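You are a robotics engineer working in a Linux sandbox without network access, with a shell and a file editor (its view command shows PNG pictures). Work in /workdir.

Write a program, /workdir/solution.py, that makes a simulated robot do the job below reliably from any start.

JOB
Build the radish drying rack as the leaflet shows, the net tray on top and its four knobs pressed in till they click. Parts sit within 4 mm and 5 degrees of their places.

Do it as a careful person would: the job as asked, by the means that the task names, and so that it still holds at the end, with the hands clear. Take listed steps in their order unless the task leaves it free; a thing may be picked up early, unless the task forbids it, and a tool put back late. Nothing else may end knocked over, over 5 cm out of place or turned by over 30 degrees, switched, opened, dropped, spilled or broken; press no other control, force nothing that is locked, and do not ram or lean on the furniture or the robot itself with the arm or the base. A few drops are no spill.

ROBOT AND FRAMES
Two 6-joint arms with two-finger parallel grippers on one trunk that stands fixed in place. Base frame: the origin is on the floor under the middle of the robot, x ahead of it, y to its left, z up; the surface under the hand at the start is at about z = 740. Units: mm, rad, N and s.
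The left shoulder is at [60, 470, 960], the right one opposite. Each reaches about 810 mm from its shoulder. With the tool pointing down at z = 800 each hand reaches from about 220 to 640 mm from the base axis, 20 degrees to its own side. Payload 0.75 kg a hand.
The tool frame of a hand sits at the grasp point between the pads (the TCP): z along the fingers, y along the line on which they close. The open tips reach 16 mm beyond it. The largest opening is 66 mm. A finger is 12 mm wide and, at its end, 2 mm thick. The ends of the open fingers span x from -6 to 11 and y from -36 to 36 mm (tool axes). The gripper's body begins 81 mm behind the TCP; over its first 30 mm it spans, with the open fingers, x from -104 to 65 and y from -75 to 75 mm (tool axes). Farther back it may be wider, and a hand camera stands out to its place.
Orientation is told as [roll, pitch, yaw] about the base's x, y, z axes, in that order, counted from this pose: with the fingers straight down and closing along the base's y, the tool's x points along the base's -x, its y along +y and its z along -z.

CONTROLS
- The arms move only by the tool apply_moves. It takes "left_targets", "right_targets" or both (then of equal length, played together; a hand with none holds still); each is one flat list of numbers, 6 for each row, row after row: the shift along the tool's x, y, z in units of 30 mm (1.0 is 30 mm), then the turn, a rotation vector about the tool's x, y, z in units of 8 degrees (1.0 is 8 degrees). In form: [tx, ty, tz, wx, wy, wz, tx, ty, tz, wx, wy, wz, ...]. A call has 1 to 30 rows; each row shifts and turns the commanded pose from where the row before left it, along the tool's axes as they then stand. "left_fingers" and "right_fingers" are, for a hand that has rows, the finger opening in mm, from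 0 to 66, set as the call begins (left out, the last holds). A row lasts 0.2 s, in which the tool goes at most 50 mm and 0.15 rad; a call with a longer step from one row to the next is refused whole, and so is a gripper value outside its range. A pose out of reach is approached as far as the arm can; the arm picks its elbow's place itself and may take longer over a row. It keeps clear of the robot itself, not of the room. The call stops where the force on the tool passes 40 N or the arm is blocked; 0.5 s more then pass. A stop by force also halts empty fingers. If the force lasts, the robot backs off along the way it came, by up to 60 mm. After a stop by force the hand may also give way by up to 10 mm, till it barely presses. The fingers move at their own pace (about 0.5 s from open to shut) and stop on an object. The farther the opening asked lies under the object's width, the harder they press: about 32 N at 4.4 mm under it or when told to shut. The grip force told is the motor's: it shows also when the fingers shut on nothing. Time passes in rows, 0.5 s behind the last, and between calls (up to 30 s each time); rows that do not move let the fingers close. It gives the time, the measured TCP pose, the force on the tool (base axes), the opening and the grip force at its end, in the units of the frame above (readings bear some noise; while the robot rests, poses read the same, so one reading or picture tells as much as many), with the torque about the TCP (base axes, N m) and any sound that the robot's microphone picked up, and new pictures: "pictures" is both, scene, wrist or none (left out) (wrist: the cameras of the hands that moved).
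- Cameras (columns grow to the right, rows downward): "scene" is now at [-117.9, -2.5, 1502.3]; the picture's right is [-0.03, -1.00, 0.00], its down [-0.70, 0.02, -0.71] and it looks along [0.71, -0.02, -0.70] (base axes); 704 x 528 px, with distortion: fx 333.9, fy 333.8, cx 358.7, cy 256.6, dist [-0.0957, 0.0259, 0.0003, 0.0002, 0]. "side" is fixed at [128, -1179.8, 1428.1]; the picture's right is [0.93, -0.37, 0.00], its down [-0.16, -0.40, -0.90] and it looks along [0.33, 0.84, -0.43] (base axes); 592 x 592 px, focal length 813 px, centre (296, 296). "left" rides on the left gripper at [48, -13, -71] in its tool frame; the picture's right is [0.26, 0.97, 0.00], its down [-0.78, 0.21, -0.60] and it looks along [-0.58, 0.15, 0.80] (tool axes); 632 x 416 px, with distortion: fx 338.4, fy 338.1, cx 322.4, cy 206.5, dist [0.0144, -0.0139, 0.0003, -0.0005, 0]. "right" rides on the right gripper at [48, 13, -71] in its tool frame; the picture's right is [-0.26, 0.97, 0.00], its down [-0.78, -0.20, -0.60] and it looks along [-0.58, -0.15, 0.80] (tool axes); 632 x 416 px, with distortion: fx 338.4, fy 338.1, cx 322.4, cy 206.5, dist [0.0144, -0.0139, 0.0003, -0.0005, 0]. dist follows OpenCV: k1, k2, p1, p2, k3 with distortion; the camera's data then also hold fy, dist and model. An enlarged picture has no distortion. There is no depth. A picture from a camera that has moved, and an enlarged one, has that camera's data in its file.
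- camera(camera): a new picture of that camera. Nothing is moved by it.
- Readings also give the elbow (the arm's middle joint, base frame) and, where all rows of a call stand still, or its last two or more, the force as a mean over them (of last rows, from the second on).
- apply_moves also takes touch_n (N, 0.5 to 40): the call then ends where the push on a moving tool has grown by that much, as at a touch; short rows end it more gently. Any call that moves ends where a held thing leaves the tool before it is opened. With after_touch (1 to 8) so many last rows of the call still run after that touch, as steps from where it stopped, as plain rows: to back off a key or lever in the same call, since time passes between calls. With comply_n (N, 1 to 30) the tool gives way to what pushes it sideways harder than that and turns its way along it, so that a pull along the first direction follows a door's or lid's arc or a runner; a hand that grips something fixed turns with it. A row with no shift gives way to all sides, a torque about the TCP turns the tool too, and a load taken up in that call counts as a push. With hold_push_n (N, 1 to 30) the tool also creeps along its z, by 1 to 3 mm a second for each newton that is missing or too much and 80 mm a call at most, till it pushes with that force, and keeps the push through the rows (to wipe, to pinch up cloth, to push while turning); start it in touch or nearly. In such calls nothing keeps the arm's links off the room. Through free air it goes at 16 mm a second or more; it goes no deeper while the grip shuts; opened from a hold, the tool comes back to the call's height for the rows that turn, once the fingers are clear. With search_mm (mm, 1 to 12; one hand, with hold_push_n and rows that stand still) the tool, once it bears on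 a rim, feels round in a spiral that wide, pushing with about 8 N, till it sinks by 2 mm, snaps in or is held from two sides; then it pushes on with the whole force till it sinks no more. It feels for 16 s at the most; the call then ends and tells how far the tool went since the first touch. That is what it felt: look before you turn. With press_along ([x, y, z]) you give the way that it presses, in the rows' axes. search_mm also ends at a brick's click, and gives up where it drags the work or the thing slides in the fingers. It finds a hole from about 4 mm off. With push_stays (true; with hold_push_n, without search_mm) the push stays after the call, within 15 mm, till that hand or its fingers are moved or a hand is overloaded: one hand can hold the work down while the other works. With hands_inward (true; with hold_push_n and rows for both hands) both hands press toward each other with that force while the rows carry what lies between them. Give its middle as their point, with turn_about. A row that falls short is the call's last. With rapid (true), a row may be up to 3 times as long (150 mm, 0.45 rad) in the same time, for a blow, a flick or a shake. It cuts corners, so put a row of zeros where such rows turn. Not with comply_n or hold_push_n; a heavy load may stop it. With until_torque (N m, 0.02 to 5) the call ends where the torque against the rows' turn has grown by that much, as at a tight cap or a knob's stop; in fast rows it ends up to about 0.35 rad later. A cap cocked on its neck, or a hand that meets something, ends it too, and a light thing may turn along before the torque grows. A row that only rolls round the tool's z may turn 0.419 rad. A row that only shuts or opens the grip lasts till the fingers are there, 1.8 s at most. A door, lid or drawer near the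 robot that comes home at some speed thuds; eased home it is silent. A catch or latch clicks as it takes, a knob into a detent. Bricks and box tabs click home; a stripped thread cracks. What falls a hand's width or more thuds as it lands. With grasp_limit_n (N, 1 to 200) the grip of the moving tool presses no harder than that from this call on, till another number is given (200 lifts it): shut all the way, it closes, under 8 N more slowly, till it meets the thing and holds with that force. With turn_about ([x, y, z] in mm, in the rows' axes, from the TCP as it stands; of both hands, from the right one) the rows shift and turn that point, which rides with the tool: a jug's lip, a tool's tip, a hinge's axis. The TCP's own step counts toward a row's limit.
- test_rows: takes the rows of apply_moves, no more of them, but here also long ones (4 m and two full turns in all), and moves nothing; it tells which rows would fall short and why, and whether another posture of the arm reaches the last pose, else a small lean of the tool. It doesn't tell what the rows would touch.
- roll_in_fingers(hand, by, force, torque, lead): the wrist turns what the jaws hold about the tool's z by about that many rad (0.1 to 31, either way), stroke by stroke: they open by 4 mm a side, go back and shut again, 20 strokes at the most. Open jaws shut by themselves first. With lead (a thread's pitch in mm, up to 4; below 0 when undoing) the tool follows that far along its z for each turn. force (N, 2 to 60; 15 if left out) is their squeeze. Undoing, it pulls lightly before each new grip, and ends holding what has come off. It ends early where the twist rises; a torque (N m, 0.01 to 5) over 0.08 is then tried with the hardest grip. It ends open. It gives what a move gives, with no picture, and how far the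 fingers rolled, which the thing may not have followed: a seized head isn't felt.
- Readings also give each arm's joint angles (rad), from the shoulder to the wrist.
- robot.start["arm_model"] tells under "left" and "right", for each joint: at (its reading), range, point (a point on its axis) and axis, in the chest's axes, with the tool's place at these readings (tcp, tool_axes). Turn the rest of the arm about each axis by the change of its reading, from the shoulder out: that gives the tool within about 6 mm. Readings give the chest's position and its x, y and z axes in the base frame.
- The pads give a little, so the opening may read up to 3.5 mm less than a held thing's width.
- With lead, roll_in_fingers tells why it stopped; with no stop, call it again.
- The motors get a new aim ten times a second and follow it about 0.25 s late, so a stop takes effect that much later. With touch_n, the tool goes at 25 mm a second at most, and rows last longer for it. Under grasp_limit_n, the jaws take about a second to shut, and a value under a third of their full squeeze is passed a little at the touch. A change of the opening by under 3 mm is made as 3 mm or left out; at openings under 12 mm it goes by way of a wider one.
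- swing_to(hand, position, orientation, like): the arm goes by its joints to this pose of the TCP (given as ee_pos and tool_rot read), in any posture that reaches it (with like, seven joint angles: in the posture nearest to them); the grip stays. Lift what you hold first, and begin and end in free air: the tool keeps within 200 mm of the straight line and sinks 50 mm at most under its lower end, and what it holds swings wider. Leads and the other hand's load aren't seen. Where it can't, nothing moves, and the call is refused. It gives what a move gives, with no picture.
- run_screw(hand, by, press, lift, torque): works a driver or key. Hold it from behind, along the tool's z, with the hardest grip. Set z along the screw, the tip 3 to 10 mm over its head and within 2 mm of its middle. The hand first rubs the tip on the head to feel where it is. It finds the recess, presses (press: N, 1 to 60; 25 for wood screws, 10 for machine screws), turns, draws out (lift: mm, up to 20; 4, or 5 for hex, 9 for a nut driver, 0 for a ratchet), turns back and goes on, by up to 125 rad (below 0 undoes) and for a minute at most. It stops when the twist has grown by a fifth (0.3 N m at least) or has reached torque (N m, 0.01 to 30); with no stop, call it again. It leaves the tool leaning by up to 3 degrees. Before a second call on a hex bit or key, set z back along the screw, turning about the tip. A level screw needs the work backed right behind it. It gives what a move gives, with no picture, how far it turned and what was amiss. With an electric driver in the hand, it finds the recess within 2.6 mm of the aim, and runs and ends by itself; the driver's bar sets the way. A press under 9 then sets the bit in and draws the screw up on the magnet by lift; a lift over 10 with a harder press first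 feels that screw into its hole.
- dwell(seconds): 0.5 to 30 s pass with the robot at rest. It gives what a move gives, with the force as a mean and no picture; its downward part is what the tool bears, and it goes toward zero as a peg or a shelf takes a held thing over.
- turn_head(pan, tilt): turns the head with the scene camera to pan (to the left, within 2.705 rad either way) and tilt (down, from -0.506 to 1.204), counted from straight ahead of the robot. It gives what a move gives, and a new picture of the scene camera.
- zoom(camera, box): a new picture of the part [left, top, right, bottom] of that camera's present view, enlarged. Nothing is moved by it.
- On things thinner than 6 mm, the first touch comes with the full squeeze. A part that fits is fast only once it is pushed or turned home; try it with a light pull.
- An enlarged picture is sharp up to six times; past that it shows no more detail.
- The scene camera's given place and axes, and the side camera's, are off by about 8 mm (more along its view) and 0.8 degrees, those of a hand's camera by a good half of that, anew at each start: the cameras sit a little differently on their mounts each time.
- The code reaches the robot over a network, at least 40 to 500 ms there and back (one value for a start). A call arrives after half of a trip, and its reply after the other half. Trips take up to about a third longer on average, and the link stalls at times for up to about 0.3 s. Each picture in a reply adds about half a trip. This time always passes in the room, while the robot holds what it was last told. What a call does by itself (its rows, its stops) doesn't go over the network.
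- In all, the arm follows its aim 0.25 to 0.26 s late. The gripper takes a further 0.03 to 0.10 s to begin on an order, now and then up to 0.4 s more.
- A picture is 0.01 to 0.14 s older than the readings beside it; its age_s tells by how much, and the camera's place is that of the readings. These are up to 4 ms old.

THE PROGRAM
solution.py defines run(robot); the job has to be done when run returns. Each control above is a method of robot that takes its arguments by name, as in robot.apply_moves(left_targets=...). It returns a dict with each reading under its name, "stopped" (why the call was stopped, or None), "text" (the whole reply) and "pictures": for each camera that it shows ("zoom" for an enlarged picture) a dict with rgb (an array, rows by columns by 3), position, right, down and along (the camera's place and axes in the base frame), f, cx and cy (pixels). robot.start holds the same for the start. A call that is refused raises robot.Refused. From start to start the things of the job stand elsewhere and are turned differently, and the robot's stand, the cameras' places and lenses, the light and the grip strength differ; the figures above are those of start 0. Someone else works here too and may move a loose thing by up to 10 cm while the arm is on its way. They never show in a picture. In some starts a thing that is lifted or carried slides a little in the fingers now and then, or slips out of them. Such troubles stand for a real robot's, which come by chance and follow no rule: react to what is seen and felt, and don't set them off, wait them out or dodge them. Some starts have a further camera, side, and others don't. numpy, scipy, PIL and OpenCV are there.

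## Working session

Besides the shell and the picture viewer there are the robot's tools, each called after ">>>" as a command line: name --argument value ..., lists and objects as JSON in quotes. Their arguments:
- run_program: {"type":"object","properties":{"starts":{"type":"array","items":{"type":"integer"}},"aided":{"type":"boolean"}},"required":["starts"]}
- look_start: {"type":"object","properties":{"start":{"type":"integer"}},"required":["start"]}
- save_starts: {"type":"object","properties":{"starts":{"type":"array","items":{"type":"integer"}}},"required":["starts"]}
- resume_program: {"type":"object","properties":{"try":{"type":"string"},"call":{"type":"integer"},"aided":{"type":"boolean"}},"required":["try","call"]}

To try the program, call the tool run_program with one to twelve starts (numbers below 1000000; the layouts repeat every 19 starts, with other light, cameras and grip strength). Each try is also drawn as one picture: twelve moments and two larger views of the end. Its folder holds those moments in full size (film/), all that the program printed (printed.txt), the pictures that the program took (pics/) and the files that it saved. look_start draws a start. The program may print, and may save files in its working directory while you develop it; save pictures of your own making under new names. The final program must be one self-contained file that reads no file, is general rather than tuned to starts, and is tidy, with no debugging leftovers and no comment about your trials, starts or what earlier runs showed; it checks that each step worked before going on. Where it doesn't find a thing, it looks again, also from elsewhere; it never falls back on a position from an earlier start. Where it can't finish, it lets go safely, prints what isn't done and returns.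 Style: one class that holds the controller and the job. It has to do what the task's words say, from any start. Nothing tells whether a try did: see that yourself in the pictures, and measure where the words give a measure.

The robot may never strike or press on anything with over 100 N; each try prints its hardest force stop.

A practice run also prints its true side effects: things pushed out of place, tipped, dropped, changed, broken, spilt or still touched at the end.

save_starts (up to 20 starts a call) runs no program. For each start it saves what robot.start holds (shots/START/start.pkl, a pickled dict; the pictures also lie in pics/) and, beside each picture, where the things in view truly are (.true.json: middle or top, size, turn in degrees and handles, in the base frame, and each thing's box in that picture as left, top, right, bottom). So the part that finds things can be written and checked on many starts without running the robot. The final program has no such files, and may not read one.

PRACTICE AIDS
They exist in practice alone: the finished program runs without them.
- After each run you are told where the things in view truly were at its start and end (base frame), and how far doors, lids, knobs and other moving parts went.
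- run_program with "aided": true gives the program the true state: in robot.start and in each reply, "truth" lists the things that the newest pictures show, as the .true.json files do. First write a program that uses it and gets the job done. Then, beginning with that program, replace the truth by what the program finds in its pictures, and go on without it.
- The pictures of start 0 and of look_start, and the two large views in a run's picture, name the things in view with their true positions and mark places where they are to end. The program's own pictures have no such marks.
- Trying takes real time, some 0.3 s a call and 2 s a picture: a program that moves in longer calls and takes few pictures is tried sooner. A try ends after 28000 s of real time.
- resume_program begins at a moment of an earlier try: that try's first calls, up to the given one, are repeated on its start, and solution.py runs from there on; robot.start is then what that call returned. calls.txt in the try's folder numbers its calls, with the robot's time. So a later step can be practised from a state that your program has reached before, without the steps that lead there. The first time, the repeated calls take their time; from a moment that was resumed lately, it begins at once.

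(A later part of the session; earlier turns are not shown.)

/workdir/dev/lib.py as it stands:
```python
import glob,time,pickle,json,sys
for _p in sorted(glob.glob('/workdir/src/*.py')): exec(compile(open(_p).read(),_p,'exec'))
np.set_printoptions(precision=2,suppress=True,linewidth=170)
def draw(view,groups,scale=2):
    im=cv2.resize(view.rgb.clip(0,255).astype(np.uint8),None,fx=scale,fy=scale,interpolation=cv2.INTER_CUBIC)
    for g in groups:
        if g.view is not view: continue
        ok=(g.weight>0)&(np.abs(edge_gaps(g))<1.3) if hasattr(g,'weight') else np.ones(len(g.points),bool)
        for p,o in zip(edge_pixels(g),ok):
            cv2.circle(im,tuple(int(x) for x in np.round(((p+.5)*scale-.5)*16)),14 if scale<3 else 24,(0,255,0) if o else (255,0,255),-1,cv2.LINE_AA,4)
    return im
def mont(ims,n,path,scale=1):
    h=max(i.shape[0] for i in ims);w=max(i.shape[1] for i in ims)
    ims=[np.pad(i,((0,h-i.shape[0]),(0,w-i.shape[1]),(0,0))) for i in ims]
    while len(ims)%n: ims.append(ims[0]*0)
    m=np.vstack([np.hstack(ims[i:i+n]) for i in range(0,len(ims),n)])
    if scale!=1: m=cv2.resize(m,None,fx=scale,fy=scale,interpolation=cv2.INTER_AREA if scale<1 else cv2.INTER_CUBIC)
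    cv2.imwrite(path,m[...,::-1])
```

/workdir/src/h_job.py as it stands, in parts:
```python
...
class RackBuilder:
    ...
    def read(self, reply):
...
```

View /workdir/runs/010_start2/film.png

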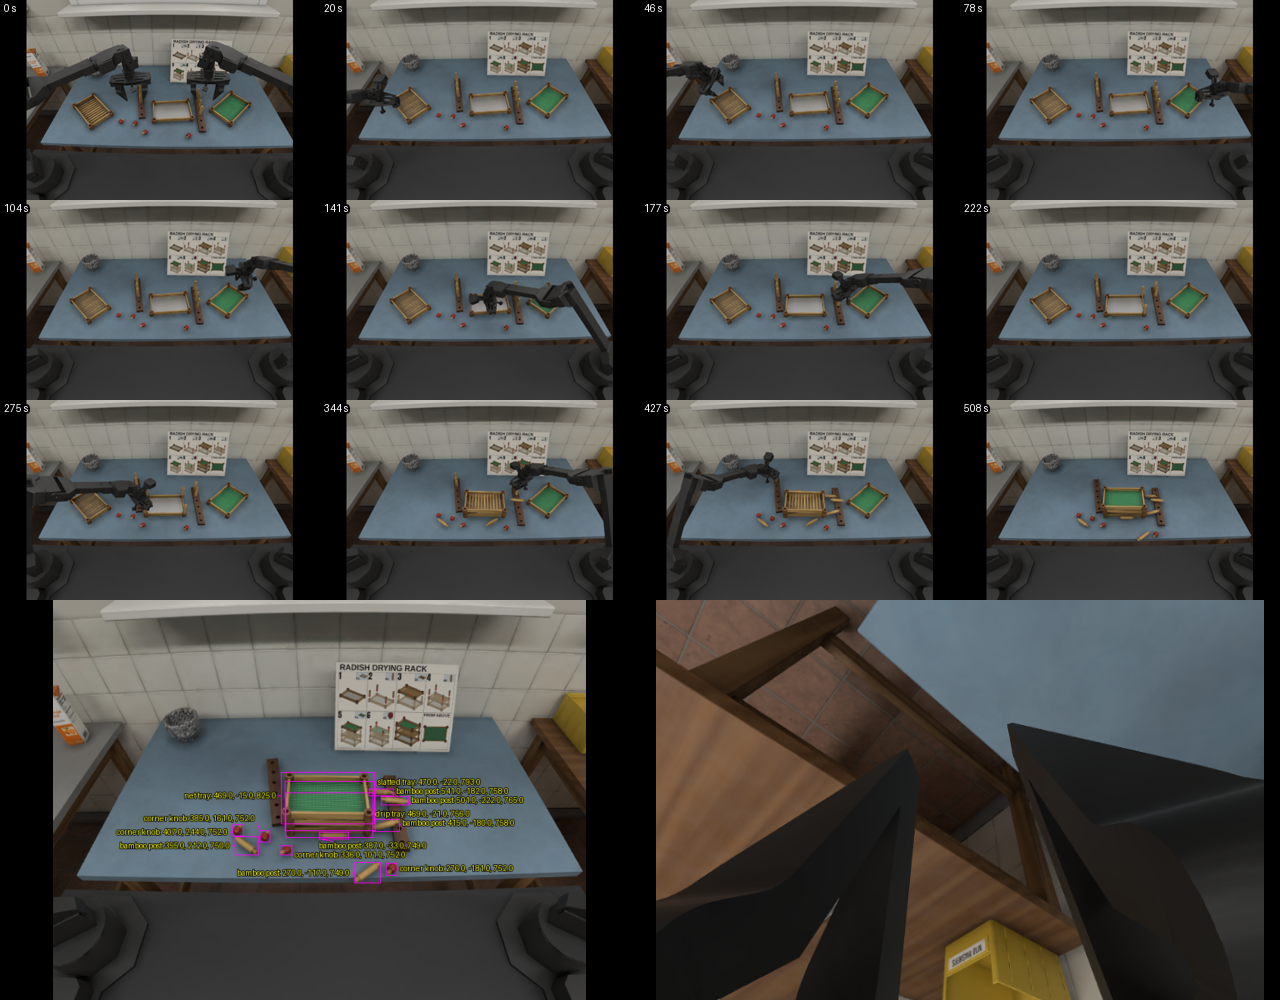

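```bash
cd /workdir; grep -v calib runs/010_start2/dbg.txt | cut -c1-170 | awk '/plan slatted/{f=1} f' | head -32; grep -A3 "plan knob" runs/010_start2/dbg.txt | head -5; ls runs/010_start2/fit_1[4-7]*
```

```text
plan slatted tray 1.548149258442408 0.21900320053100586
   left tilts 11.999999999999988 11.999999996940799 0.20791169081775907 [ 0.1  0.6  1.8 -0.1  1.  -0.5] [-0.9  0.9  0.8 -0.1  1.3 -2.4]
[144 291s] pre ag=[  1. 446.] slack=[-0.1  0.1 -0.2  0.  -0.1  0. ] moved=[ 0.5  0.3  0.  -0.  -0.   0.1]
[144 291s] square miss=[ 0.9 -0.  -0. ]
[146 294s] settle miss=[-0.4  0.6 -2.3] way=[-1.  1.  1. -1. -1.  1.]
[147 294s] settle miss=[ 0.5  0.6 -0.2] way=[ 1.   1.   1.  -0.6 -1.   1. ]
[148 295s] settle miss=[ 0.3  0.6 -0.2] way=[ 1.   1.   0.8 -0.4 -0.2  1. ]
[148 295s] at miss=[-0.3 -0.6  0.2 -0.5 -0.1 -0.2] F=[ 0.2 -0.1  0.3] w=27.5
[149 297s] gripped miss=[-0.5 -0.1  0.1 -0.9 -0.2 -0.3] F=[ 1.7 -0.2  4.5] w=7.5
[150 299s] lifted miss=[-3.   0.9 -4.8] F=[ 0.9 -0.3 -4.4]
[153 307s] hover held ag=[  0.9 224. ] moved=[-0.3 -0.1  0.1  0.3  0.  -0.2] left=[0.2 0.4 0.6 1.  1.1 0.2]
[153 307s] hover ag=[ 0.7 16. ] slack=[-0.  -0.1  0.1  0.   0.  -0. ] moved=[ 0.  -0.4  0.   0.   0.  -0.1]
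[153 307s] square miss=[-0.5  0.8 -0.2]
[154 309s] square miss=[-0.3 -0.3  0.1]
[155 310s] settle miss=[ 1.   0.6 -1.7] way=[ 1.  1. -1. -1.  1.  1.]
[156 310s] settle miss=[-0.2  0.1 -1.2] way=[ 1.   1.  -1.  -1.   0.1  1. ]
[157 311s] hover2 held ag=[  0.9 220. ] moved=[ 0.1  0.1  0.1  0.2  0.  -0.1] left=[0.2 0.5 0.7 1.1 1.1 0.2]
[157 311s] hover2 ag=[ 0.3 15. ] slack=[-0.   0.   0.1 -0.   0.  -0. ] moved=[ 0.   0.5 -0.   0.  -0.  -0. ]
[157 311s] settle miss=[ 0.3  0.2 -1.1] way=[ 1.   1.  -1.  -1.   0.1  1. ]
[158 313s] down 7 miss=[ 0.7 -1.4 10.6] F=[ 1.6 -2.6 -0.8]
[159 315s] down -1 miss=[ 0.5 -0.4  1.6] F=[ 0.5 -1.6 -1.2]
[162 319s] after ag=[  0.2 397. ] slack=[ 1.4  1.1  0.6 -0.1  0.1  0.1] moved=[-5.8  4.3 -0.  -0.  -0.  -0.1]
   truth {'name': 'slatted tray', 'centre': [470.0, -22.0, 793.0], 'size': [247.0, 163.0, 32.0], 'yaw': -91.0, 'tilt': 2, 'foot_top_z': [772.0, 814.0]}
plan post 0.8725251722582728 0.16561365127563477
   right tilts 17.999999998450946 18.000000000815174 -0.30901699434923485 [ 0.5  0.7  1.5  0.   0.6 -0.2] [ 0.6  0.7  1.1 -0.   1.   0.1]
[166 334s] pre ag=[  1. 205.] slack=[-0.6  0.  -0.5  0.1 -0.1 -0. ] moved=[-1.4 -1.  -0.   0.   0.  -0. ]
   post [72.  -0.  16.  -0.   0.1 -0. ]
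[166 334s] square miss=[0.1 0.2 0.1]
[168 336s] settle miss=[ 0.9 -0.2 -0.8] way=[-1.  1. -1.  1. -1. -1.]
[169 337s] settle miss=[-0.6 -0.5 -1.1] way=[-1.   1.  -1.   1.  -0.9 -1. ]
[170 338s] settle miss=[-0.4  0.8 -0.8] way=[-1.   0.2 -0.5  1.   1.  -1. ]
[171 339s] settle miss=[-0.9  0.6 -0.9] way=[ 1.  -0.   1.  -0.4 -1.   1. ]
plan knob inf 0.03142881393432617
plan knob inf 0.04067826271057129
plan knob inf 0.016000747680664062
plan knob inf 0.0075225830078125
plan knob inf 0.032948970794677734
runs/010_start2/fit_142_after.jpg
runs/010_start2/fit_144_pre.jpg
runs/010_start2/fit_153_hover.jpg
runs/010_start2/fit_153_hover_held.jpg
runs/010_start2/fit_157_hover2.jpg
runs/010_start2/fit_157_hover2_held.jpg
runs/010_start2/fit_162_after.jpg
runs/010_start2/fit_166_pre.jpg
runs/010_start2/fit_177_hover.jpg
runs/010_start2/fit_177_hover_held.jpg
```

```bash
cd /workdir; python -c "
exec(open('dev/lib.py').read())
mont([cv2.imread('runs/010_start2/'+f)[...,::-1] for f in ('fit_142_after.jpg','fit_157_hover2_held.jpg','fit_162_after.jpg','fit_048_hover_held.jpg')],2,'my/a.png',0.67)
L=pickle.load(open('runs/010_start2/log.pkl','rb'))
for i in (153,157,162):
  print(i,[(t['centre'],t['tilt']) for t in L[i][2]['truth'] if 'post' in t['name'] or 'tray' in t['name']])
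for i in range(150,163): print(i,[l for l in L[i][2]['text'].split('\n') if not l.startswith(('t:','left','right','chest','head'))])
"
```

```text
153 [([469.0, -21.0, 756.0], 0), ([472.0, -20.0, 868.0], 1), ([515.0, -419.0, 756.0], 0), ([434.0, 60.0, 768.0], 111), ([506.0, -220.0, 765.0], 90), ([355.0, 212.0, 750.0], 90), ([357.0, -59.0, 750.0], 90), ([642.0, 162.0, 785.0], 0), ([554.0, -221.0, 785.0], 0), ([689.0, 169.0, 785.0], 0), ([602.0, -221.0, 785.0], 0)]
157 [([469.0, -21.0, 756.0], 0), ([469.0, -21.0, 862.0], 1), ([515.0, -419.0, 756.0], 0), ([434.0, 60.0, 768.0], 111), ([506.0, -220.0, 765.0], 90), ([355.0, 212.0, 750.0], 90), ([357.0, -59.0, 750.0], 90), ([642.0, 162.0, 785.0], 0), ([554.0, -221.0, 785.0], 0), ([689.0, 169.0, 785.0], 0), ([602.0, -221.0, 785.0], 0)]
162 [([469.0, -21.0, 756.0], 0), ([470.0, -22.0, 793.0], 2), ([515.0, -419.0, 756.0], 0), ([439.0, 56.0, 772.0], 99), ([506.0, -220.0, 765.0], 90), ([355.0, 212.0, 750.0], 90), ([357.0, -59.0, 750.0], 90), ([642.0, 162.0, 785.0], 0), ([554.0, -221.0, 785.0], 0), ([689.0, 169.0, 785.0], 0), ([602.0, -221.0, 785.0], 0)]
150 []
151 []
152 []
153 []
154 []
155 []
156 []
157 []
158 []
159 []
160 []
161 []
162 []
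```

View /workdir/my/a.png

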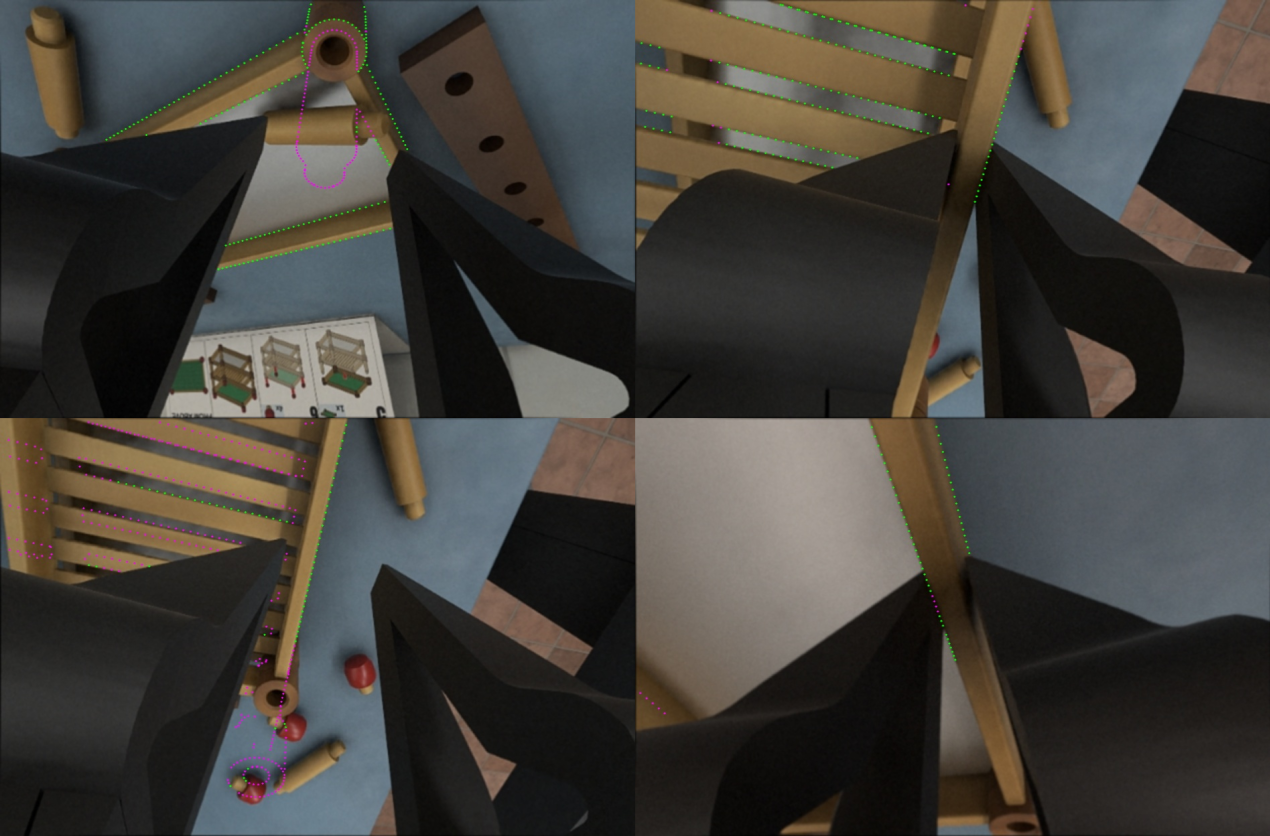

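```bash
cd /workdir; grep -v calib runs/010_start2/dbg.txt | cut -c1-170 | sed -n 106,122p; python -c "
import pickle
L=pickle.load(open('runs/010_start2/log.pkl','rb'))
for i in range(78,145):
  if L[i][2].get('truth'): print(i,L[i][2]['t'],[(t['centre'],t['tilt']) for t in L[i][2]['truth'] if ('post' in t['name'] and t['centre'][2]!=785) or 'drip' in t['name']])
for i in range(120,144): 
  x=[l for l in L[i][2]['text'].split('\n') if not l.startswith(('t:','left','right','chest','head'))]
  print(i,L[i][2]['left_ee_pos'],L[i][2]['left_ft_force'],L[i][2]['left_gripper_width'],x)
"
```

```text
[130 265s] at miss=[ 0.3 -0.4  0.6  0.3  0.5  0.6] F=[ 4.  -2.2 -1.1] w=37.7
[131 266s] gripped miss=[0.  0.1 0.3 0.4 0.5 0.5] F=[ 7.1 -3.2  0.2] w=17.7
[132 268s] lifted miss=[-2.8  1.8 -9.6] F=[ 0.7 -1.1 -1.7]
[134 274s] hover held ag=[ 0.8 97. ] moved=[ 0.1 -0.   0.6 -0.2 -0.2  0. ] left=[0.4 0.3 0.5 0.3 0.8 3. ]
[134 274s] hover ag=[  0.9 203. ] slack=[ 0.1  0.1  0.1  0.   0.1 -0. ] moved=[ 0.3 -0.1  0.   0.  -0.   0.1]
[134 274s] square miss=[ 0.1  0.5 -0.2]
[135 275s] settle miss=[ 0.9 -0.1 -0.6] way=[-1.   1.   0.6  1.  -1.  -1. ]
[136 276s] settle miss=[ 0.3  0.6 -0.8] way=[ 1.   1.   1.   0.5 -1.   1. ]
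[137 277s] settle miss=[ 0.5  0.4 -0.3] way=[ 1.   1.   1.   0.4 -1.   1. ]
[138 278s] down 7 miss=[ 2.  -1.9 11.2] F=[-2.1  2.   7.6]
[139 280s] down -1 miss=[ 1.  -1.2  1.5] F=[-3.   3.7  7.5]
    ['heard: thud']
[142 284s] after ag=[  0.7 303. ] slack=[-0.7  0.2  0.6  0.   0.2 -0.1] moved=[-2.1 -3.   0.   0.  -0.  -0.9]
   truth {'name': 'bamboo post', 'centre': [434.0, 60.0, 768.0], 'size': [19.0, 19.0, 82.0], 'yaw': -180.0, 'tilt': 111, 'foot_top_z': [742.0, 794.0]}
plan slatted tray 1.548149258442408 0.21900320053100586
   left tilts 11.999999999999988 11.999999996940799 0.20791169081775907 [ 0.1  0.6  1.8 -0.1  1.  -0.5] [-0.9  0.9  0.8 -0.1  1.3 -2.4]
[144 291s] pre ag=[  1. 446.] slack=[-0.1  0.1 -0.2  0.  -0.1  0. ] moved=[ 0.5  0.3  0.  -0.  -0.   0.1]
78 188.0 [([474.0, -23.0, 756.0], 0), ([543.0, -133.0, 801.0], 0)]
79 189.7 [([474.0, -23.0, 756.0], 0), ([543.0, -133.0, 801.0], 0)]
80 190.5 [([474.0, -23.0, 756.0], 0), ([543.0, -133.0, 801.0], 0)]
81 193.6 [([474.0, -23.0, 756.0], 0), ([543.0, -133.0, 801.0], 0)]
82 194.5 [([474.0, -23.0, 756.0], 0), ([543.0, -133.0, 801.0], 0)]
83 195.9 [([474.0, -23.0, 756.0], 0), ([543.0, -133.0, 801.0], 0)]
84 197.2 [([474.0, -23.0, 756.0], 0), ([543.0, -133.0, 801.0], 0)]
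85 198.2 [([474.0, -23.0, 756.0], 0), ([543.0, -133.0, 801.0], 0)]
86 199.1 [([474.0, -23.0, 756.0], 0), ([543.0, -133.0, 801.0], 0)]
87 200.4 [([474.0, -23.0, 756.0], 0), ([543.0, -133.0, 801.0], 0)]
88 202.5 [([474.0, -23.0, 756.0], 0), ([543.0, -133.0, 801.0], 0), ([508.0, -221.0, 807.0], 1)]
89 205.2 [([474.0, -23.0, 756.0], 0), ([543.0, -133.0, 801.0], 0), ([407.0, -134.0, 828.0], 1)]
90 206.0 [([474.0, -23.0, 756.0], 0), ([543.0, -133.0, 801.0], 0), ([407.0, -135.0, 828.0], 1)]
91 207.6 [([474.0, -23.0, 756.0], 0), ([543.0, -133.0, 801.0], 0), ([406.0, -132.0, 818.0], 1)]
92 208.5 [([474.0, -23.0, 756.0], 0), ([543.0, -133.0, 801.0], 0), ([405.0, -133.0, 816.0], 0)]
93 209.3 [([474.0, -23.0, 756.0], 0), ([543.0, -133.0, 801.0], 0), ([406.0, -133.0, 815.0], 0)]
94 210.6 [([474.0, -23.0, 756.0], 0), ([543.0, -133.0, 801.0], 0), ([406.0, -133.0, 808.0], 0)]
95 211.9 [([474.0, -23.0, 756.0], 0), ([543.0, -133.0, 801.0], 0), ([407.0, -133.0, 801.0], 0)]
96 213.1 [([474.0, -23.0, 756.0], 0), ([543.0, -133.0, 801.0], 0), ([407.0, -133.0, 801.0], 0)]
97 214.8 [([474.0, -23.0, 756.0], 0), ([543.0, -133.0, 801.0], 0), ([407.0, -133.0, 801.0], 0)]
98 215.7 [([474.0, -23.0, 756.0], 0), ([543.0, -133.0, 801.0], 0), ([407.0, -133.0, 801.0], 0)]
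99 222.2 [([474.0, -23.0, 756.0], 0), ([543.0, -133.0, 801.0], 0), ([407.0, -133.0, 801.0], 0)]
100 228.6 [([474.0, -23.0, 756.0], 0), ([543.0, -133.0, 801.0], 0), ([407.0, -133.0, 801.0], 0)]
101 229.4 [([474.0, -23.0, 756.0], 0), ([543.0, -133.0, 801.0], 0), ([407.0, -133.0, 801.0], 0)]
102 230.9 [([474.0, -23.0, 756.0], 0), ([543.0, -133.0, 801.0], 0), ([407.0, -133.0, 801.0], 0)]
103 232.2 [([474.0, -23.0, 756.0], 0), ([543.0, -133.0, 801.0], 0), ([407.0, -133.0, 801.0], 0)]
104 233.0 [([474.0, -23.0, 756.0], 0), ([543.0, -133.0, 801.0], 0), ([407.0, -133.0, 801.0], 0)]
105 233.9 [([474.0, -23.0, 756.0], 0), ([543.0, -133.0, 801.0], 0), ([407.0, -133.0, 801.0], 0)]
106 234.8 [([474.0, -23.0, 756.0], 0), ([543.0, -133.0, 801.0], 0), ([407.0, -133.0, 801.0], 0)]
107 235.6 [([474.0, -23.0, 756.0], 0), ([543.0, -133.0, 801.0], 0), ([407.0, -133.0, 801.0], 0)]
108 236.9 [([474.0, -23.0, 756.0], 0), ([543.0, -133.0, 801.0], 0), ([407.0, -133.0, 801.0], 0)]
109 239.0 [([474.0, -23.0, 756.0], 0), ([550.0, 144.0, 804.0], 1), ([543.0, -133.0, 801.0], 0), ([407.0, -133.0, 801.0], 0)]
110 241.5 [([474.0, -23.0, 756.0], 0), ([540.0, 86.0, 826.0], 2), ([543.0, -133.0, 801.0], 0), ([407.0, -133.0, 801.0], 0)]
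111 242.4 [([474.0, -23.0, 756.0], 0), ([540.0, 86.0, 826.0], 2), ([543.0, -133.0, 801.0], 0), ([407.0, -133.0, 801.0], 0)]
112 243.6 [([474.0, -23.0, 756.0], 0), ([540.0, 88.0, 821.0], 0), ([543.0, -133.0, 801.0], 0), ([407.0, -133.0, 801.0], 0)]
113 244.7 [([474.0, -23.0, 756.0], 0), ([542.0, 88.0, 819.0], 0), ([543.0, -133.0, 801.0], 0), ([407.0, -133.0, 801.0], 0)]
114 245.6 [([474.0, -23.0, 756.0], 0), ([543.0, 88.0, 814.0], 0), ([543.0, -133.0, 801.0], 0), ([407.0, -133.0, 801.0], 0)]
115 246.5 [([474.0, -23.0, 756.0], 0), ([543.0, 87.0, 816.0], 0), ([543.0, -133.0, 801.0], 0), ([407.0, -133.0, 801.0], 0)]
116 247.4 [([474.0, -23.0, 756.0], 0), ([543.0, 87.0, 816.0], 0), ([543.0, -133.0, 801.0], 0), ([407.0, -133.0, 801.0], 0)]
117 248.3 [([474.0, -23.0, 756.0], 0), ([542.0, 88.0, 816.0], 0), ([543.0, -133.0, 801.0], 0), ([407.0, -133.0, 801.0], 0)]
118 249.6 [([474.0, -23.0, 756.0], 0), ([541.0, 88.0, 809.0], 0), ([543.0, -132.0, 801.0], 0), ([407.0, -133.0, 801.0], 0)]
119 251.0 [([474.0, -23.0, 756.0], 0), ([541.0, 88.0, 801.0], 0), ([543.0, -132.0, 801.0], 0), ([407.0, -133.0, 801.0], 0)]
120 252.3 [([474.0, -23.0, 756.0], 0), ([541.0, 88.0, 801.0], 0), ([543.0, -132.0, 801.0], 0), ([407.0, -133.0, 801.0], 0)]
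121 254.0 [([474.0, -23.0, 756.0], 0), ([541.0, 88.0, 801.0], 0), ([543.0, -132.0, 801.0], 0), ([407.0, -133.0, 801.0], 0)]
122 254.8 [([474.0, -23.0, 756.0], 0), ([541.0, 88.0, 801.0], 0), ([543.0, -132.0, 801.0], 0), ([407.0, -133.0, 801.0], 0)]
123 257.6 [([474.0, -23.0, 756.0], 0), ([541.0, 88.0, 801.0], 0), ([543.0, -132.0, 801.0], 0), ([407.0, -133.0, 801.0], 0)]
124 258.5 [([474.0, -23.0, 756.0], 0), ([541.0, 88.0, 801.0], 0), ([543.0, -132.0, 801.0], 0), ([407.0, -133.0, 801.0], 0)]
125 259.9 [([474.0, -23.0, 756.0], 0), ([541.0, 88.0, 801.0], 0), ([543.0, -132.0, 801.0], 0), ([407.0, -133.0, 801.0], 0)]
126 261.2 [([474.0, -23.0, 756.0], 0), ([541.0, 88.0, 801.0], 0), ([543.0, -132.0, 801.0], 0), ([407.0, -133.0, 801.0], 0)]
127 262.1 [([474.0, -23.0, 756.0], 0), ([541.0, 88.0, 801.0], 0), ([543.0, -132.0, 801.0], 0), ([407.0, -133.0, 801.0], 0)]
128 263.0 [([474.0, -23.0, 756.0], 0), ([541.0, 88.0, 801.0], 0), ([543.0, -132.0, 801.0], 0), ([407.0, -133.0, 801.0], 0)]
129 264.0 [([474.0, -23.0, 756.0], 0), ([541.0, 88.0, 801.0], 0), ([543.0, -132.0, 801.0], 0), ([407.0, -133.0, 801.0], 0)]
130 264.9 [([474.0, -23.0, 756.0], 0), ([541.0, 88.0, 801.0], 0), ([543.0, -132.0, 801.0], 0), ([407.0, -133.0, 801.0], 0)]
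131 266.1 [([474.0, -23.0, 756.0], 0), ([541.0, 88.0, 801.0], 0), ([543.0, -132.0, 801.0], 0), ([407.0, -133.0, 801.0], 0)]
132 268.2 [([474.0, -23.0, 756.0], 0), ([541.0, 88.0, 801.0], 0), ([543.0, -132.0, 801.0], 0), ([596.0, 154.0, 799.0], 1), ([407.0, -133.0, 801.0], 0)]
133 272.6 [([474.0, -23.0, 756.0], 0), ([541.0, 88.0, 801.0], 0), ([543.0, -132.0, 801.0], 0), ([406.0, 89.0, 826.0], 1), ([407.0, -133.0, 801.0], 0)]
134 273.5 [([474.0, -23.0, 756.0], 0), ([541.0, 88.0, 801.0], 0), ([543.0, -132.0, 801.0], 0), ([406.0, 89.0, 826.0], 1), ([407.0, -133.0, 801.0], 0)]
135 275.0 [([474.0, -23.0, 756.0], 0), ([541.0, 88.0, 801.0], 0), ([543.0, -132.0, 801.0], 0), ([404.0, 87.0, 816.0], 0), ([407.0, -133.0, 801.0], 0)]
136 275.9 [([474.0, -23.0, 756.0], 0), ([541.0, 88.0, 801.0], 0), ([543.0, -132.0, 801.0], 0), ([404.0, 86.0, 816.0], 1), ([407.0, -133.0, 801.0], 0)]
137 276.8 [([474.0, -23.0, 756.0], 0), ([541.0, 88.0, 801.0], 0), ([543.0, -132.0, 801.0], 0), ([404.0, 86.0, 815.0], 1), ([407.0, -133.0, 801.0], 0)]
138 278.0 [([474.0, -23.0, 756.0], 0), ([541.0, 88.0, 801.0], 0), ([543.0, -132.0, 801.0], 0), ([406.0, 85.0, 811.0], 1), ([407.0, -133.0, 801.0], 0)]
139 279.7 [([474.0, -22.0, 756.0], 0), ([541.0, 88.0, 801.0], 0), ([542.0, -132.0, 801.0], 0), ([406.0, 86.0, 801.0], 2), ([407.0, -133.0, 801.0], 0)]
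140 281.0 [([469.0, -21.0, 756.0], 0), ([541.0, 88.0, 802.0], 6), ([506.0, -220.0, 765.0], 90), ([371.0, 199.0, 752.0], 90), ([354.0, -62.0, 755.0], 80)]
141 282.7 [([469.0, -21.0, 756.0], 0), ([434.0, 60.0, 768.0], 111), ([506.0, -220.0, 765.0], 90), ([355.0, 212.0, 750.0], 90), ([357.0, -59.0, 750.0], 90)]
142 283.6 [([469.0, -21.0, 756.0], 0), ([434.0, 60.0, 768.0], 111), ([506.0, -220.0, 765.0], 90), ([355.0, 212.0, 750.0], 90), ([357.0, -59.0, 750.0], 90)]
143 289.9 [([469.0, -21.0, 756.0], 0), ([434.0, 60.0, 768.0], 111), ([506.0, -220.0, 765.0], 90), ([355.0, 212.0, 750.0], 90), ([357.0, -59.0, 750.0], 90)]
144 290.8 [([469.0, -21.0, 756.0], 0), ([434.0, 60.0, 768.0], 111), ([506.0, -220.0, 765.0], 90), ([355.0, 212.0, 750.0], 90), ([357.0, -59.0, 750.0], 90)]
120 [541.9, 89.5, 809.4] [0.1, -0.6, 1.4] 37.7 []
121 [531.5, 97.6, 844.9] [5.2, -4.3, -0.9] 37.7 []
122 [531.1, 98.3, 845.1] [5.7, -4.4, -1.1] 37.7 []
123 [586.1, 156.8, 840.3] [0.7, -0.2, 0.8] 37.7 []
124 [585.7, 157.2, 839.2] [0.8, -1.1, 0.4] 37.7 []
125 [592.3, 153.9, 816.5] [-4.5, 2.9, 0.8] 37.7 []
126 [599.0, 151.6, 798.6] [-4.9, 3.5, 0.6] 37.7 []
127 [600.8, 152.6, 797.1] [-2.6, 2.2, 0.3] 37.7 []
128 [600.2, 153.2, 796.7] [-3.8, 1.2, 0.0] 37.7 []
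129 [600.9, 153.0, 798.6] [-1.9, 1.2, 0.3] 37.7 []
130 [599.8, 152.2, 798.0] [4.0, -2.2, -1.1] 37.7 []
131 [599.5, 152.4, 797.6] [7.1, -3.2, 0.2] 17.7 []
132 [597.6, 153.7, 812.2] [0.7, -1.1, -1.7] 17.7 []
133 [408.2, 90.8, 838.1] [0.2, -0.2, 0.8] 17.7 []
134 [408.1, 90.9, 837.9] [0.2, 0.0, 2.1] 17.7 []
135 [405.8, 88.6, 828.0] [0.3, 1.0, 0.8] 17.7 []
136 [406.0, 87.8, 827.5] [0.0, -1.1, 1.1] 17.7 []
137 [406.1, 87.8, 827.4] [-1.0, 0.1, 0.6] 17.7 []
138 [408.0, 87.0, 822.8] [-2.1, 2.0, 7.6] 17.7 []
139 [407.7, 87.2, 813.1] [-3.0, 3.7, 7.5] 17.7 []
140 [407.2, 87.6, 809.4] [-1.4, 0.7, 0.9] 37.7 ['heard: thud']
141 [398.8, 98.4, 849.8] [3.1, -2.0, -1.3] 37.7 []
142 [398.5, 98.5, 849.8] [2.1, -2.6, -2.0] 37.7 []
143 [441.0, 493.9, 810.9] [0.2, -0.1, 1.0] 27.5 []
```

```bash
cd /workdir; cat > solution.py <<'EOF'
def run(robot):
    def show(tag,r):
        print(tag,r['t'],r['left_ee_pos'],r['left_ft_force'],r['left_gripper_width'],[l for l in r['text'].split('\n') if 'heard' in l],[(t['centre'],t['tilt']) for t in r['truth'] if ('post' in t['name'] and t['centre'][2]!=785) or 'drip' in t['name']])
    Z=[0]*6
    show('dwell',robot.dwell(seconds=2))
    r=robot.zoom(camera='scene',box=[290,215,470,350])
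    for w in (17,20,24,38):
        show(w,robot.apply_moves(left_targets=Z,left_fingers=w))
    show('dwell',robot.dwell(seconds=3))
EOF
```

```text
(no output)
```

>>> resume_program --try "010_start2" --call 139 --aided true

```text
start 2: the program ran to its end; ended at 292 s after 7 calls; force stops 0; side effects: none; picture: runs/011_start2/film.png
truly, at the start (base frame, mm): drip tray middle [487.0, -50.0, 756.0], turned -85.0 degrees; slatted tray middle [485.0, 441.0, 756.0], turned -134.0 degrees; net tray middle [515.0, -419.0, 756.0], turned 132.0 degrees; bamboo post middle [550.0, 143.0, 785.0], turned -81.0 degrees; bamboo post middle [463.0, -217.0, 785.0], turned -91.0 degrees; bamboo post middle [597.0, 151.0, 785.0], turned -81.0 degrees; bamboo post middle [511.0, -218.0, 785.0], turned -91.0 degrees; bamboo post middle [645.0, 158.0, 785.0], turned -81.0 degrees; bamboo post middle [559.0, -218.0, 785.0], turned -91.0 degrees; bamboo post middle [692.0, 166.0, 785.0], turned -81.0 degrees; bamboo post middle [607.0, -219.0, 785.0], turned -91.0 degrees; corner knob middle [392.0, 162.0, 752.0], turned 158.0 degrees; corner knob middle [316.0, -134.0, 752.0], turned 140.0 degrees; corner knob middle [407.0, 244.0, 752.0], turned -27.0 degrees; corner knob middle [336.0, 101.0, 752.0], turned 123.0 degrees; peg board middle [487.0, -218.0, 748.0], turned -91.0 degrees
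truly, at the end (base frame, mm): drip tray middle [473.0, -21.0, 756.0], turned -90.0 degrees; slatted tray middle [485.0, 441.0, 756.0], turned -134.0 degrees; net tray middle [515.0, -419.0, 756.0], turned 132.0 degrees; bamboo post middle [479.0, 28.0, 758.0], turned -52.0 degrees; bamboo post middle [498.0, -173.0, 750.0], turned -61.0 degrees; bamboo post middle [411.0, 84.0, 805.0], turned -149.0 degrees; bamboo post middle [465.0, -58.0, 758.0], turned 167.0 degrees; bamboo post middle [642.0, 162.0, 785.0], turned -81.0 degrees; bamboo post middle [554.0, -221.0, 785.0], turned -90.0 degrees; bamboo post middle [689.0, 169.0, 785.0], turned -81.0 degrees; bamboo post middle [602.0, -221.0, 785.0], turned -90.0 degrees; corner knob middle [392.0, 162.0, 752.0], turned 158.0 degrees; corner knob middle [316.0, -134.0, 752.0], turned 140.0 degrees; corner knob middle [407.0, 244.0, 752.0], turned -27.0 degrees; corner knob middle [336.0, 101.0, 752.0], turned 123.0 degrees; peg board middle [571.0, 151.0, 748.0], turned -81.0 degrees
dwell 282.4 [407.8, 87.2, 813.2] [-2.8, 4.2, 8.4] 17.7 [] [([474.0, -22.0, 756.0], 0), ([541.0, 88.0, 801.0], 0), ([542.0, -132.0, 801.0], 0), ([406.0, 86.0, 801.0], 2), ([407.0, -133.0, 801.0], 0)]
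17 284.0 [408.0, 86.8, 812.0] [-1.4, 2.4, 5.2] 18.3 [] [([474.0, -22.0, 756.0], 0), ([541.0, 88.0, 801.0], 0), ([542.0, -132.0, 801.0], 0), ([406.0, 86.0, 801.0], 3), ([407.0, -133.0, 801.0], 0)]
20 285.4 [408.0, 86.2, 809.9] [0.1, 0.0, 1.7] 20.6 [] [([472.0, -19.0, 756.0], 0), ([542.0, 86.0, 804.0], 9), ([540.0, -129.0, 802.0], 2), ([400.0, 92.0, 802.0], 6), ([447.0, -53.0, 758.0], 91)]
24 286.9 [408.5, 86.9, 809.6] [-0.1, -0.1, 1.1] 24.4 ['heard: thud'] [([473.0, -21.0, 756.0], 0), ([479.0, 28.0, 758.0], 90), ([498.0, -173.0, 750.0], 90), ([411.0, 84.0, 805.0], 13), ([465.0, -58.0, 758.0], 90)]
38 287.9 [408.4, 87.1, 809.4] [0.4, -0.1, 1.6] 38.3 [] [([473.0, -21.0, 756.0], 0), ([479.0, 28.0, 758.0], 90), ([498.0, -173.0, 750.0], 90), ([411.0, 84.0, 805.0], 13), ([465.0, -58.0, 758.0], 90)]
dwell 291.6 [408.2, 87.5, 808.5] [0.5, -0.3, 0.3] 38.3 [] [([473.0, -21.0, 756.0], 0), ([479.0, 28.0, 758.0], 90), ([498.0, -173.0, 750.0], 90), ([411.0, 84.0, 805.0], 13), ([465.0, -58.0, 758.0], 90)]
```

```bash
cd /workdir; cat > dev/raw.py <<'EOF'
import numpy as np
from scipy.spatial.transform import Rotation as Rot
class Raw:
    def __init__(s,robot,h): s.rb,s.h,s.r=robot,h,robot.start
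    def show(s,tag,r):
        s.r=r;h=s.h
        print(tag,r['t'],r[h+'_ee_pos'],r[h+'_ft_force'],r[h+'_gripper_width'],[l for l in r['text'].split('\n') if 'heard' in l],[(*map(int,t['centre']),t['tilt']) for t in r['truth'] if ('post' in t['name'] and t['centre'][2]!=785) or 'drip' in t['name']])
    def go(s,d,n=1,**k):
        R=Rot.from_euler('xyz',s.r[s.h+'_tool_rot']).as_matrix()@np.diag([-1.,1,-1])
        if 'w' in k: k[s.h+'_fingers']=k.pop('w')
        s.show(str(d),s.rb.apply_moves(**{s.h+'_targets':([float(x) for x in R.T@np.array(d)/30/n]+[0,0,0])*n},**k))
    def dwell(s,t): s.show('dwell',s.rb.dwell(seconds=t))
EOF
cat dev/raw.py > solution.py; cat >> solution.py <<'EOF'
def run(robot):
    a=Raw(robot,'left')
    a.go([0,1.5,0]);a.go([0,0,-4],2);a.go([0,0,-4],2);a.go([0,0,-4],2);a.go([0,0,0],w=38);a.dwell(3);a.go([-8,10,40],4);a.dwell(10)
EOF
```

```text
(no output)
```

>>> resume_program --try "010_start2" --call 137 --aided true

```text
start 2: the program ran to its end; ended at 298 s after 8 calls; force stops 0; side effects: rack post1 on the floor; picture: runs/012_start2/film.png
truly, at the start (base frame, mm): drip tray middle [487.0, -50.0, 756.0], turned -85.0 degrees; slatted tray middle [485.0, 441.0, 756.0], turned -134.0 degrees; net tray middle [515.0, -419.0, 756.0], turned 132.0 degrees; bamboo post middle [550.0, 143.0, 785.0], turned -81.0 degrees; bamboo post middle [463.0, -217.0, 785.0], turned -91.0 degrees; bamboo post middle [597.0, 151.0, 785.0], turned -81.0 degrees; bamboo post middle [511.0, -218.0, 785.0], turned -91.0 degrees; bamboo post middle [645.0, 158.0, 785.0], turned -81.0 degrees; bamboo post middle [559.0, -218.0, 785.0], turned -91.0 degrees; bamboo post middle [692.0, 166.0, 785.0], turned -81.0 degrees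; bamboo post middle [607.0, -219.0, 785.0], turned -91.0 degrees; corner knob middle [392.0, 162.0, 752.0], turned 158.0 degrees; corner knob middle [316.0, -134.0, 752.0], turned 140.0 degrees; corner knob middle [407.0, 244.0, 752.0], turned -27.0 degrees; corner knob middle [336.0, 101.0, 752.0], turned 123.0 degrees; peg board middle [487.0, -218.0, 748.0], turned -91.0 degrees
truly, at the end (base frame, mm): drip tray middle [475.0, -19.0, 756.0], turned -90.0 degrees; slatted tray middle [485.0, 441.0, 756.0], turned -134.0 degrees; net tray middle [515.0, -419.0, 756.0], turned 132.0 degrees; bamboo post middle [476.0, 43.0, 758.0], turned 169.0 degrees; bamboo post middle [-207.0, -590.0, 10.0], turned 4.0 degrees; bamboo post middle [187.0, 8.0, 55.0], turned 47.0 degrees; bamboo post middle [318.0, -151.0, 750.0], turned 134.0 degrees; bamboo post middle [642.0, 162.0, 785.0], turned -81.0 degrees; bamboo post middle [554.0, -221.0, 785.0], turned -89.0 degrees; bamboo post middle [689.0, 169.0, 785.0], turned -81.0 degrees; bamboo post middle [602.0, -221.0, 785.0], turned -89.0 degrees; corner knob middle [392.0, 162.0, 752.0], turned 158.0 degrees; corner knob middle [322.0, -93.0, 752.0], turned -110.0 degrees; corner knob middle [407.0, 244.0, 752.0], turned -27.0 degrees; corner knob middle [336.0, 101.0, 752.0], turned 123.0 degrees; peg board middle [571.0, 151.0, 748.0], turned -81.0 degrees
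[0, 1.5, 0] 277.6 [406.7, 87.7, 827.3] [1.1, -0.5, 0.6] 17.7 [] [(474, -23, 756, 0), (541, 88, 801, 0), (543, -132, 801, 0), (405, 86, 815, 1), (407, -133, 801, 0)]
[0, 0, -4] 278.7 [405.9, 88.3, 824.1] [0.1, -0.6, 1.1] 17.7 [] [(474, -23, 756, 0), (541, 88, 801, 0), (543, -132, 801, 0), (404, 87, 812, 1), (407, -133, 801, 0)]
[0, 0, -4] 279.8 [406.5, 88.8, 820.6] [0.6, -1.0, 1.4] 17.7 [] [(474, -23, 756, 0), (541, 88, 801, 0), (543, -132, 801, 0), (405, 87, 809, 1), (407, -133, 801, 0)]
[0, 0, -4] 280.9 [406.7, 88.5, 816.1] [-0.3, -1.5, 1.0] 17.7 [] [(474, -23, 756, 0), (541, 88, 801, 0), (543, -132, 801, 0), (405, 87, 804, 1), (407, -133, 801, 0)]
[0, 0, 0] 282.0 [405.9, 88.6, 814.4] [-0.5, 0.6, 1.5] 37.7 ['heard: thud, thud'] [(475, -23, 756, 0), (537, 77, 811, 18), (191, -352, 647, 27), (398, 86, 805, 8), (408, -137, 802, 5)]
dwell 285.7 [406.0, 89.2, 814.0] [-0.7, 0.1, 0.3] 37.7 ['heard: thud, thud'] [(475, -19, 756, 0), (476, 43, 758, 90), (-207, -590, 10, 90), (187, 8, 55, 90), (318, -151, 750, 90)]
[-8, 10, 40] 287.1 [398.2, 99.8, 841.9] [2.1, -2.6, -0.9] 37.7 [] [(475, -19, 756, 0), (476, 43, 758, 90), (-207, -590, 10, 90), (187, 8, 55, 90), (318, -151, 750, 90)]
dwell 297.9 [397.4, 101.0, 843.1] [0.7, -2.3, -0.6] 37.7 [] [(475, -19, 756, 0), (476, 43, 758, 90), (-207, -590, 10, 90), (187, 8, 55, 90), (318, -151, 750, 90)]
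```

```bash
cd /workdir && ls && wc -l src/*.py dev/*.py && cat dev/raw.py && cat solution.py | tail -40
```

```text
all.txt
build.py
dev
my
pics
runs
shots
solution.py
src
start0
   18 src/0_head.py
   96 src/a_geometry.py
  125 src/b_shapes.py
  227 src/c_vision.py
   62 src/d_parts.py
  145 src/e_arms.py
   67 src/f_room.py
   72 src/g_plans.py
  154 src/h_job.py
   78 dev/base.py
   29 dev/dbg.py
  115 dev/e1.py
   20 dev/e2.py
   17 dev/j1.py
   15 dev/j2.py
   12 dev/j3.py
    7 dev/j4.py
   15 dev/ld.py
   18 dev/lib.py
   12 dev/raw.py
   13 dev/t1.py
   19 dev/t2.py
   32 dev/t3.py
   42 dev/t4.py
   30 dev/t5.py
   29 dev/t6.py
   24 dev/t7.py
   25 dev/t8.py
   85 dev/vis.py
 1603 total
import numpy as np
from scipy.spatial.transform import Rotation as Rot
class Raw:
    def __init__(s,robot,h): s.rb,s.h,s.r=robot,h,robot.start
    def show(s,tag,r):
        s.r=r;h=s.h
        print(tag,r['t'],r[h+'_ee_pos'],r[h+'_ft_force'],r[h+'_gripper_width'],[l for l in r['text'].split('\n') if 'heard' in l],[(*map(int,t['centre']),t['tilt']) for t in r['truth'] if ('post' in t['name'] and t['centre'][2]!=785) or 'drip' in t['name']])
    def go(s,d,n=1,**k):
        R=Rot.from_euler('xyz',s.r[s.h+'_tool_rot']).as_matrix()@np.diag([-1.,1,-1])
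        if 'w' in k: k[s.h+'_fingers']=k.pop('w')
        s.show(str(d),s.rb.apply_moves(**{s.h+'_targets':([float(x) for x in R.T@np.array(d)/30/n]+[0,0,0])*n},**k))
    def dwell(s,t): s.show('dwell',s.rb.dwell(seconds=t))
import numpy as np
from scipy.spatial.transform import Rotation as Rot
class Raw:
    def __init__(s,robot,h): s.rb,s.h,s.r=robot,h,robot.start
    def show(s,tag,r):
        s.r=r;h=s.h
        print(tag,r['t'],r[h+'_ee_pos'],r[h+'_ft_force'],r[h+'_gripper_width'],[l for l in r['text'].split('\n') if 'heard' in l],[(*map(int,t['centre']),t['tilt']) for t in r['truth'] if ('post' in t['name'] and t['centre'][2]!=785) or 'drip' in t['name']])
    def go(s,d,n=1,**k):
        R=Rot.from_euler('xyz',s.r[s.h+'_tool_rot']).as_matrix()@np.diag([-1.,1,-1])
        if 'w' in k: k[s.h+'_fingers']=k.pop('w')
        s.show(str(d),s.rb.apply_moves(**{s.h+'_targets':([float(x) for x in R.T@np.array(d)/30/n]+[0,0,0])*n},**k))
    def dwell(s,t): s.show('dwell',s.rb.dwell(seconds=t))
def run(robot):
    a=Raw(robot,'left')
    a.go([0,1.5,0]);a.go([0,0,-4],2);a.go([0,0,-4],2);a.go([0,0,-4],2);a.go([0,0,0],w=38);a.dwell(3);a.go([-8,10,40],4);a.dwell(10)
```

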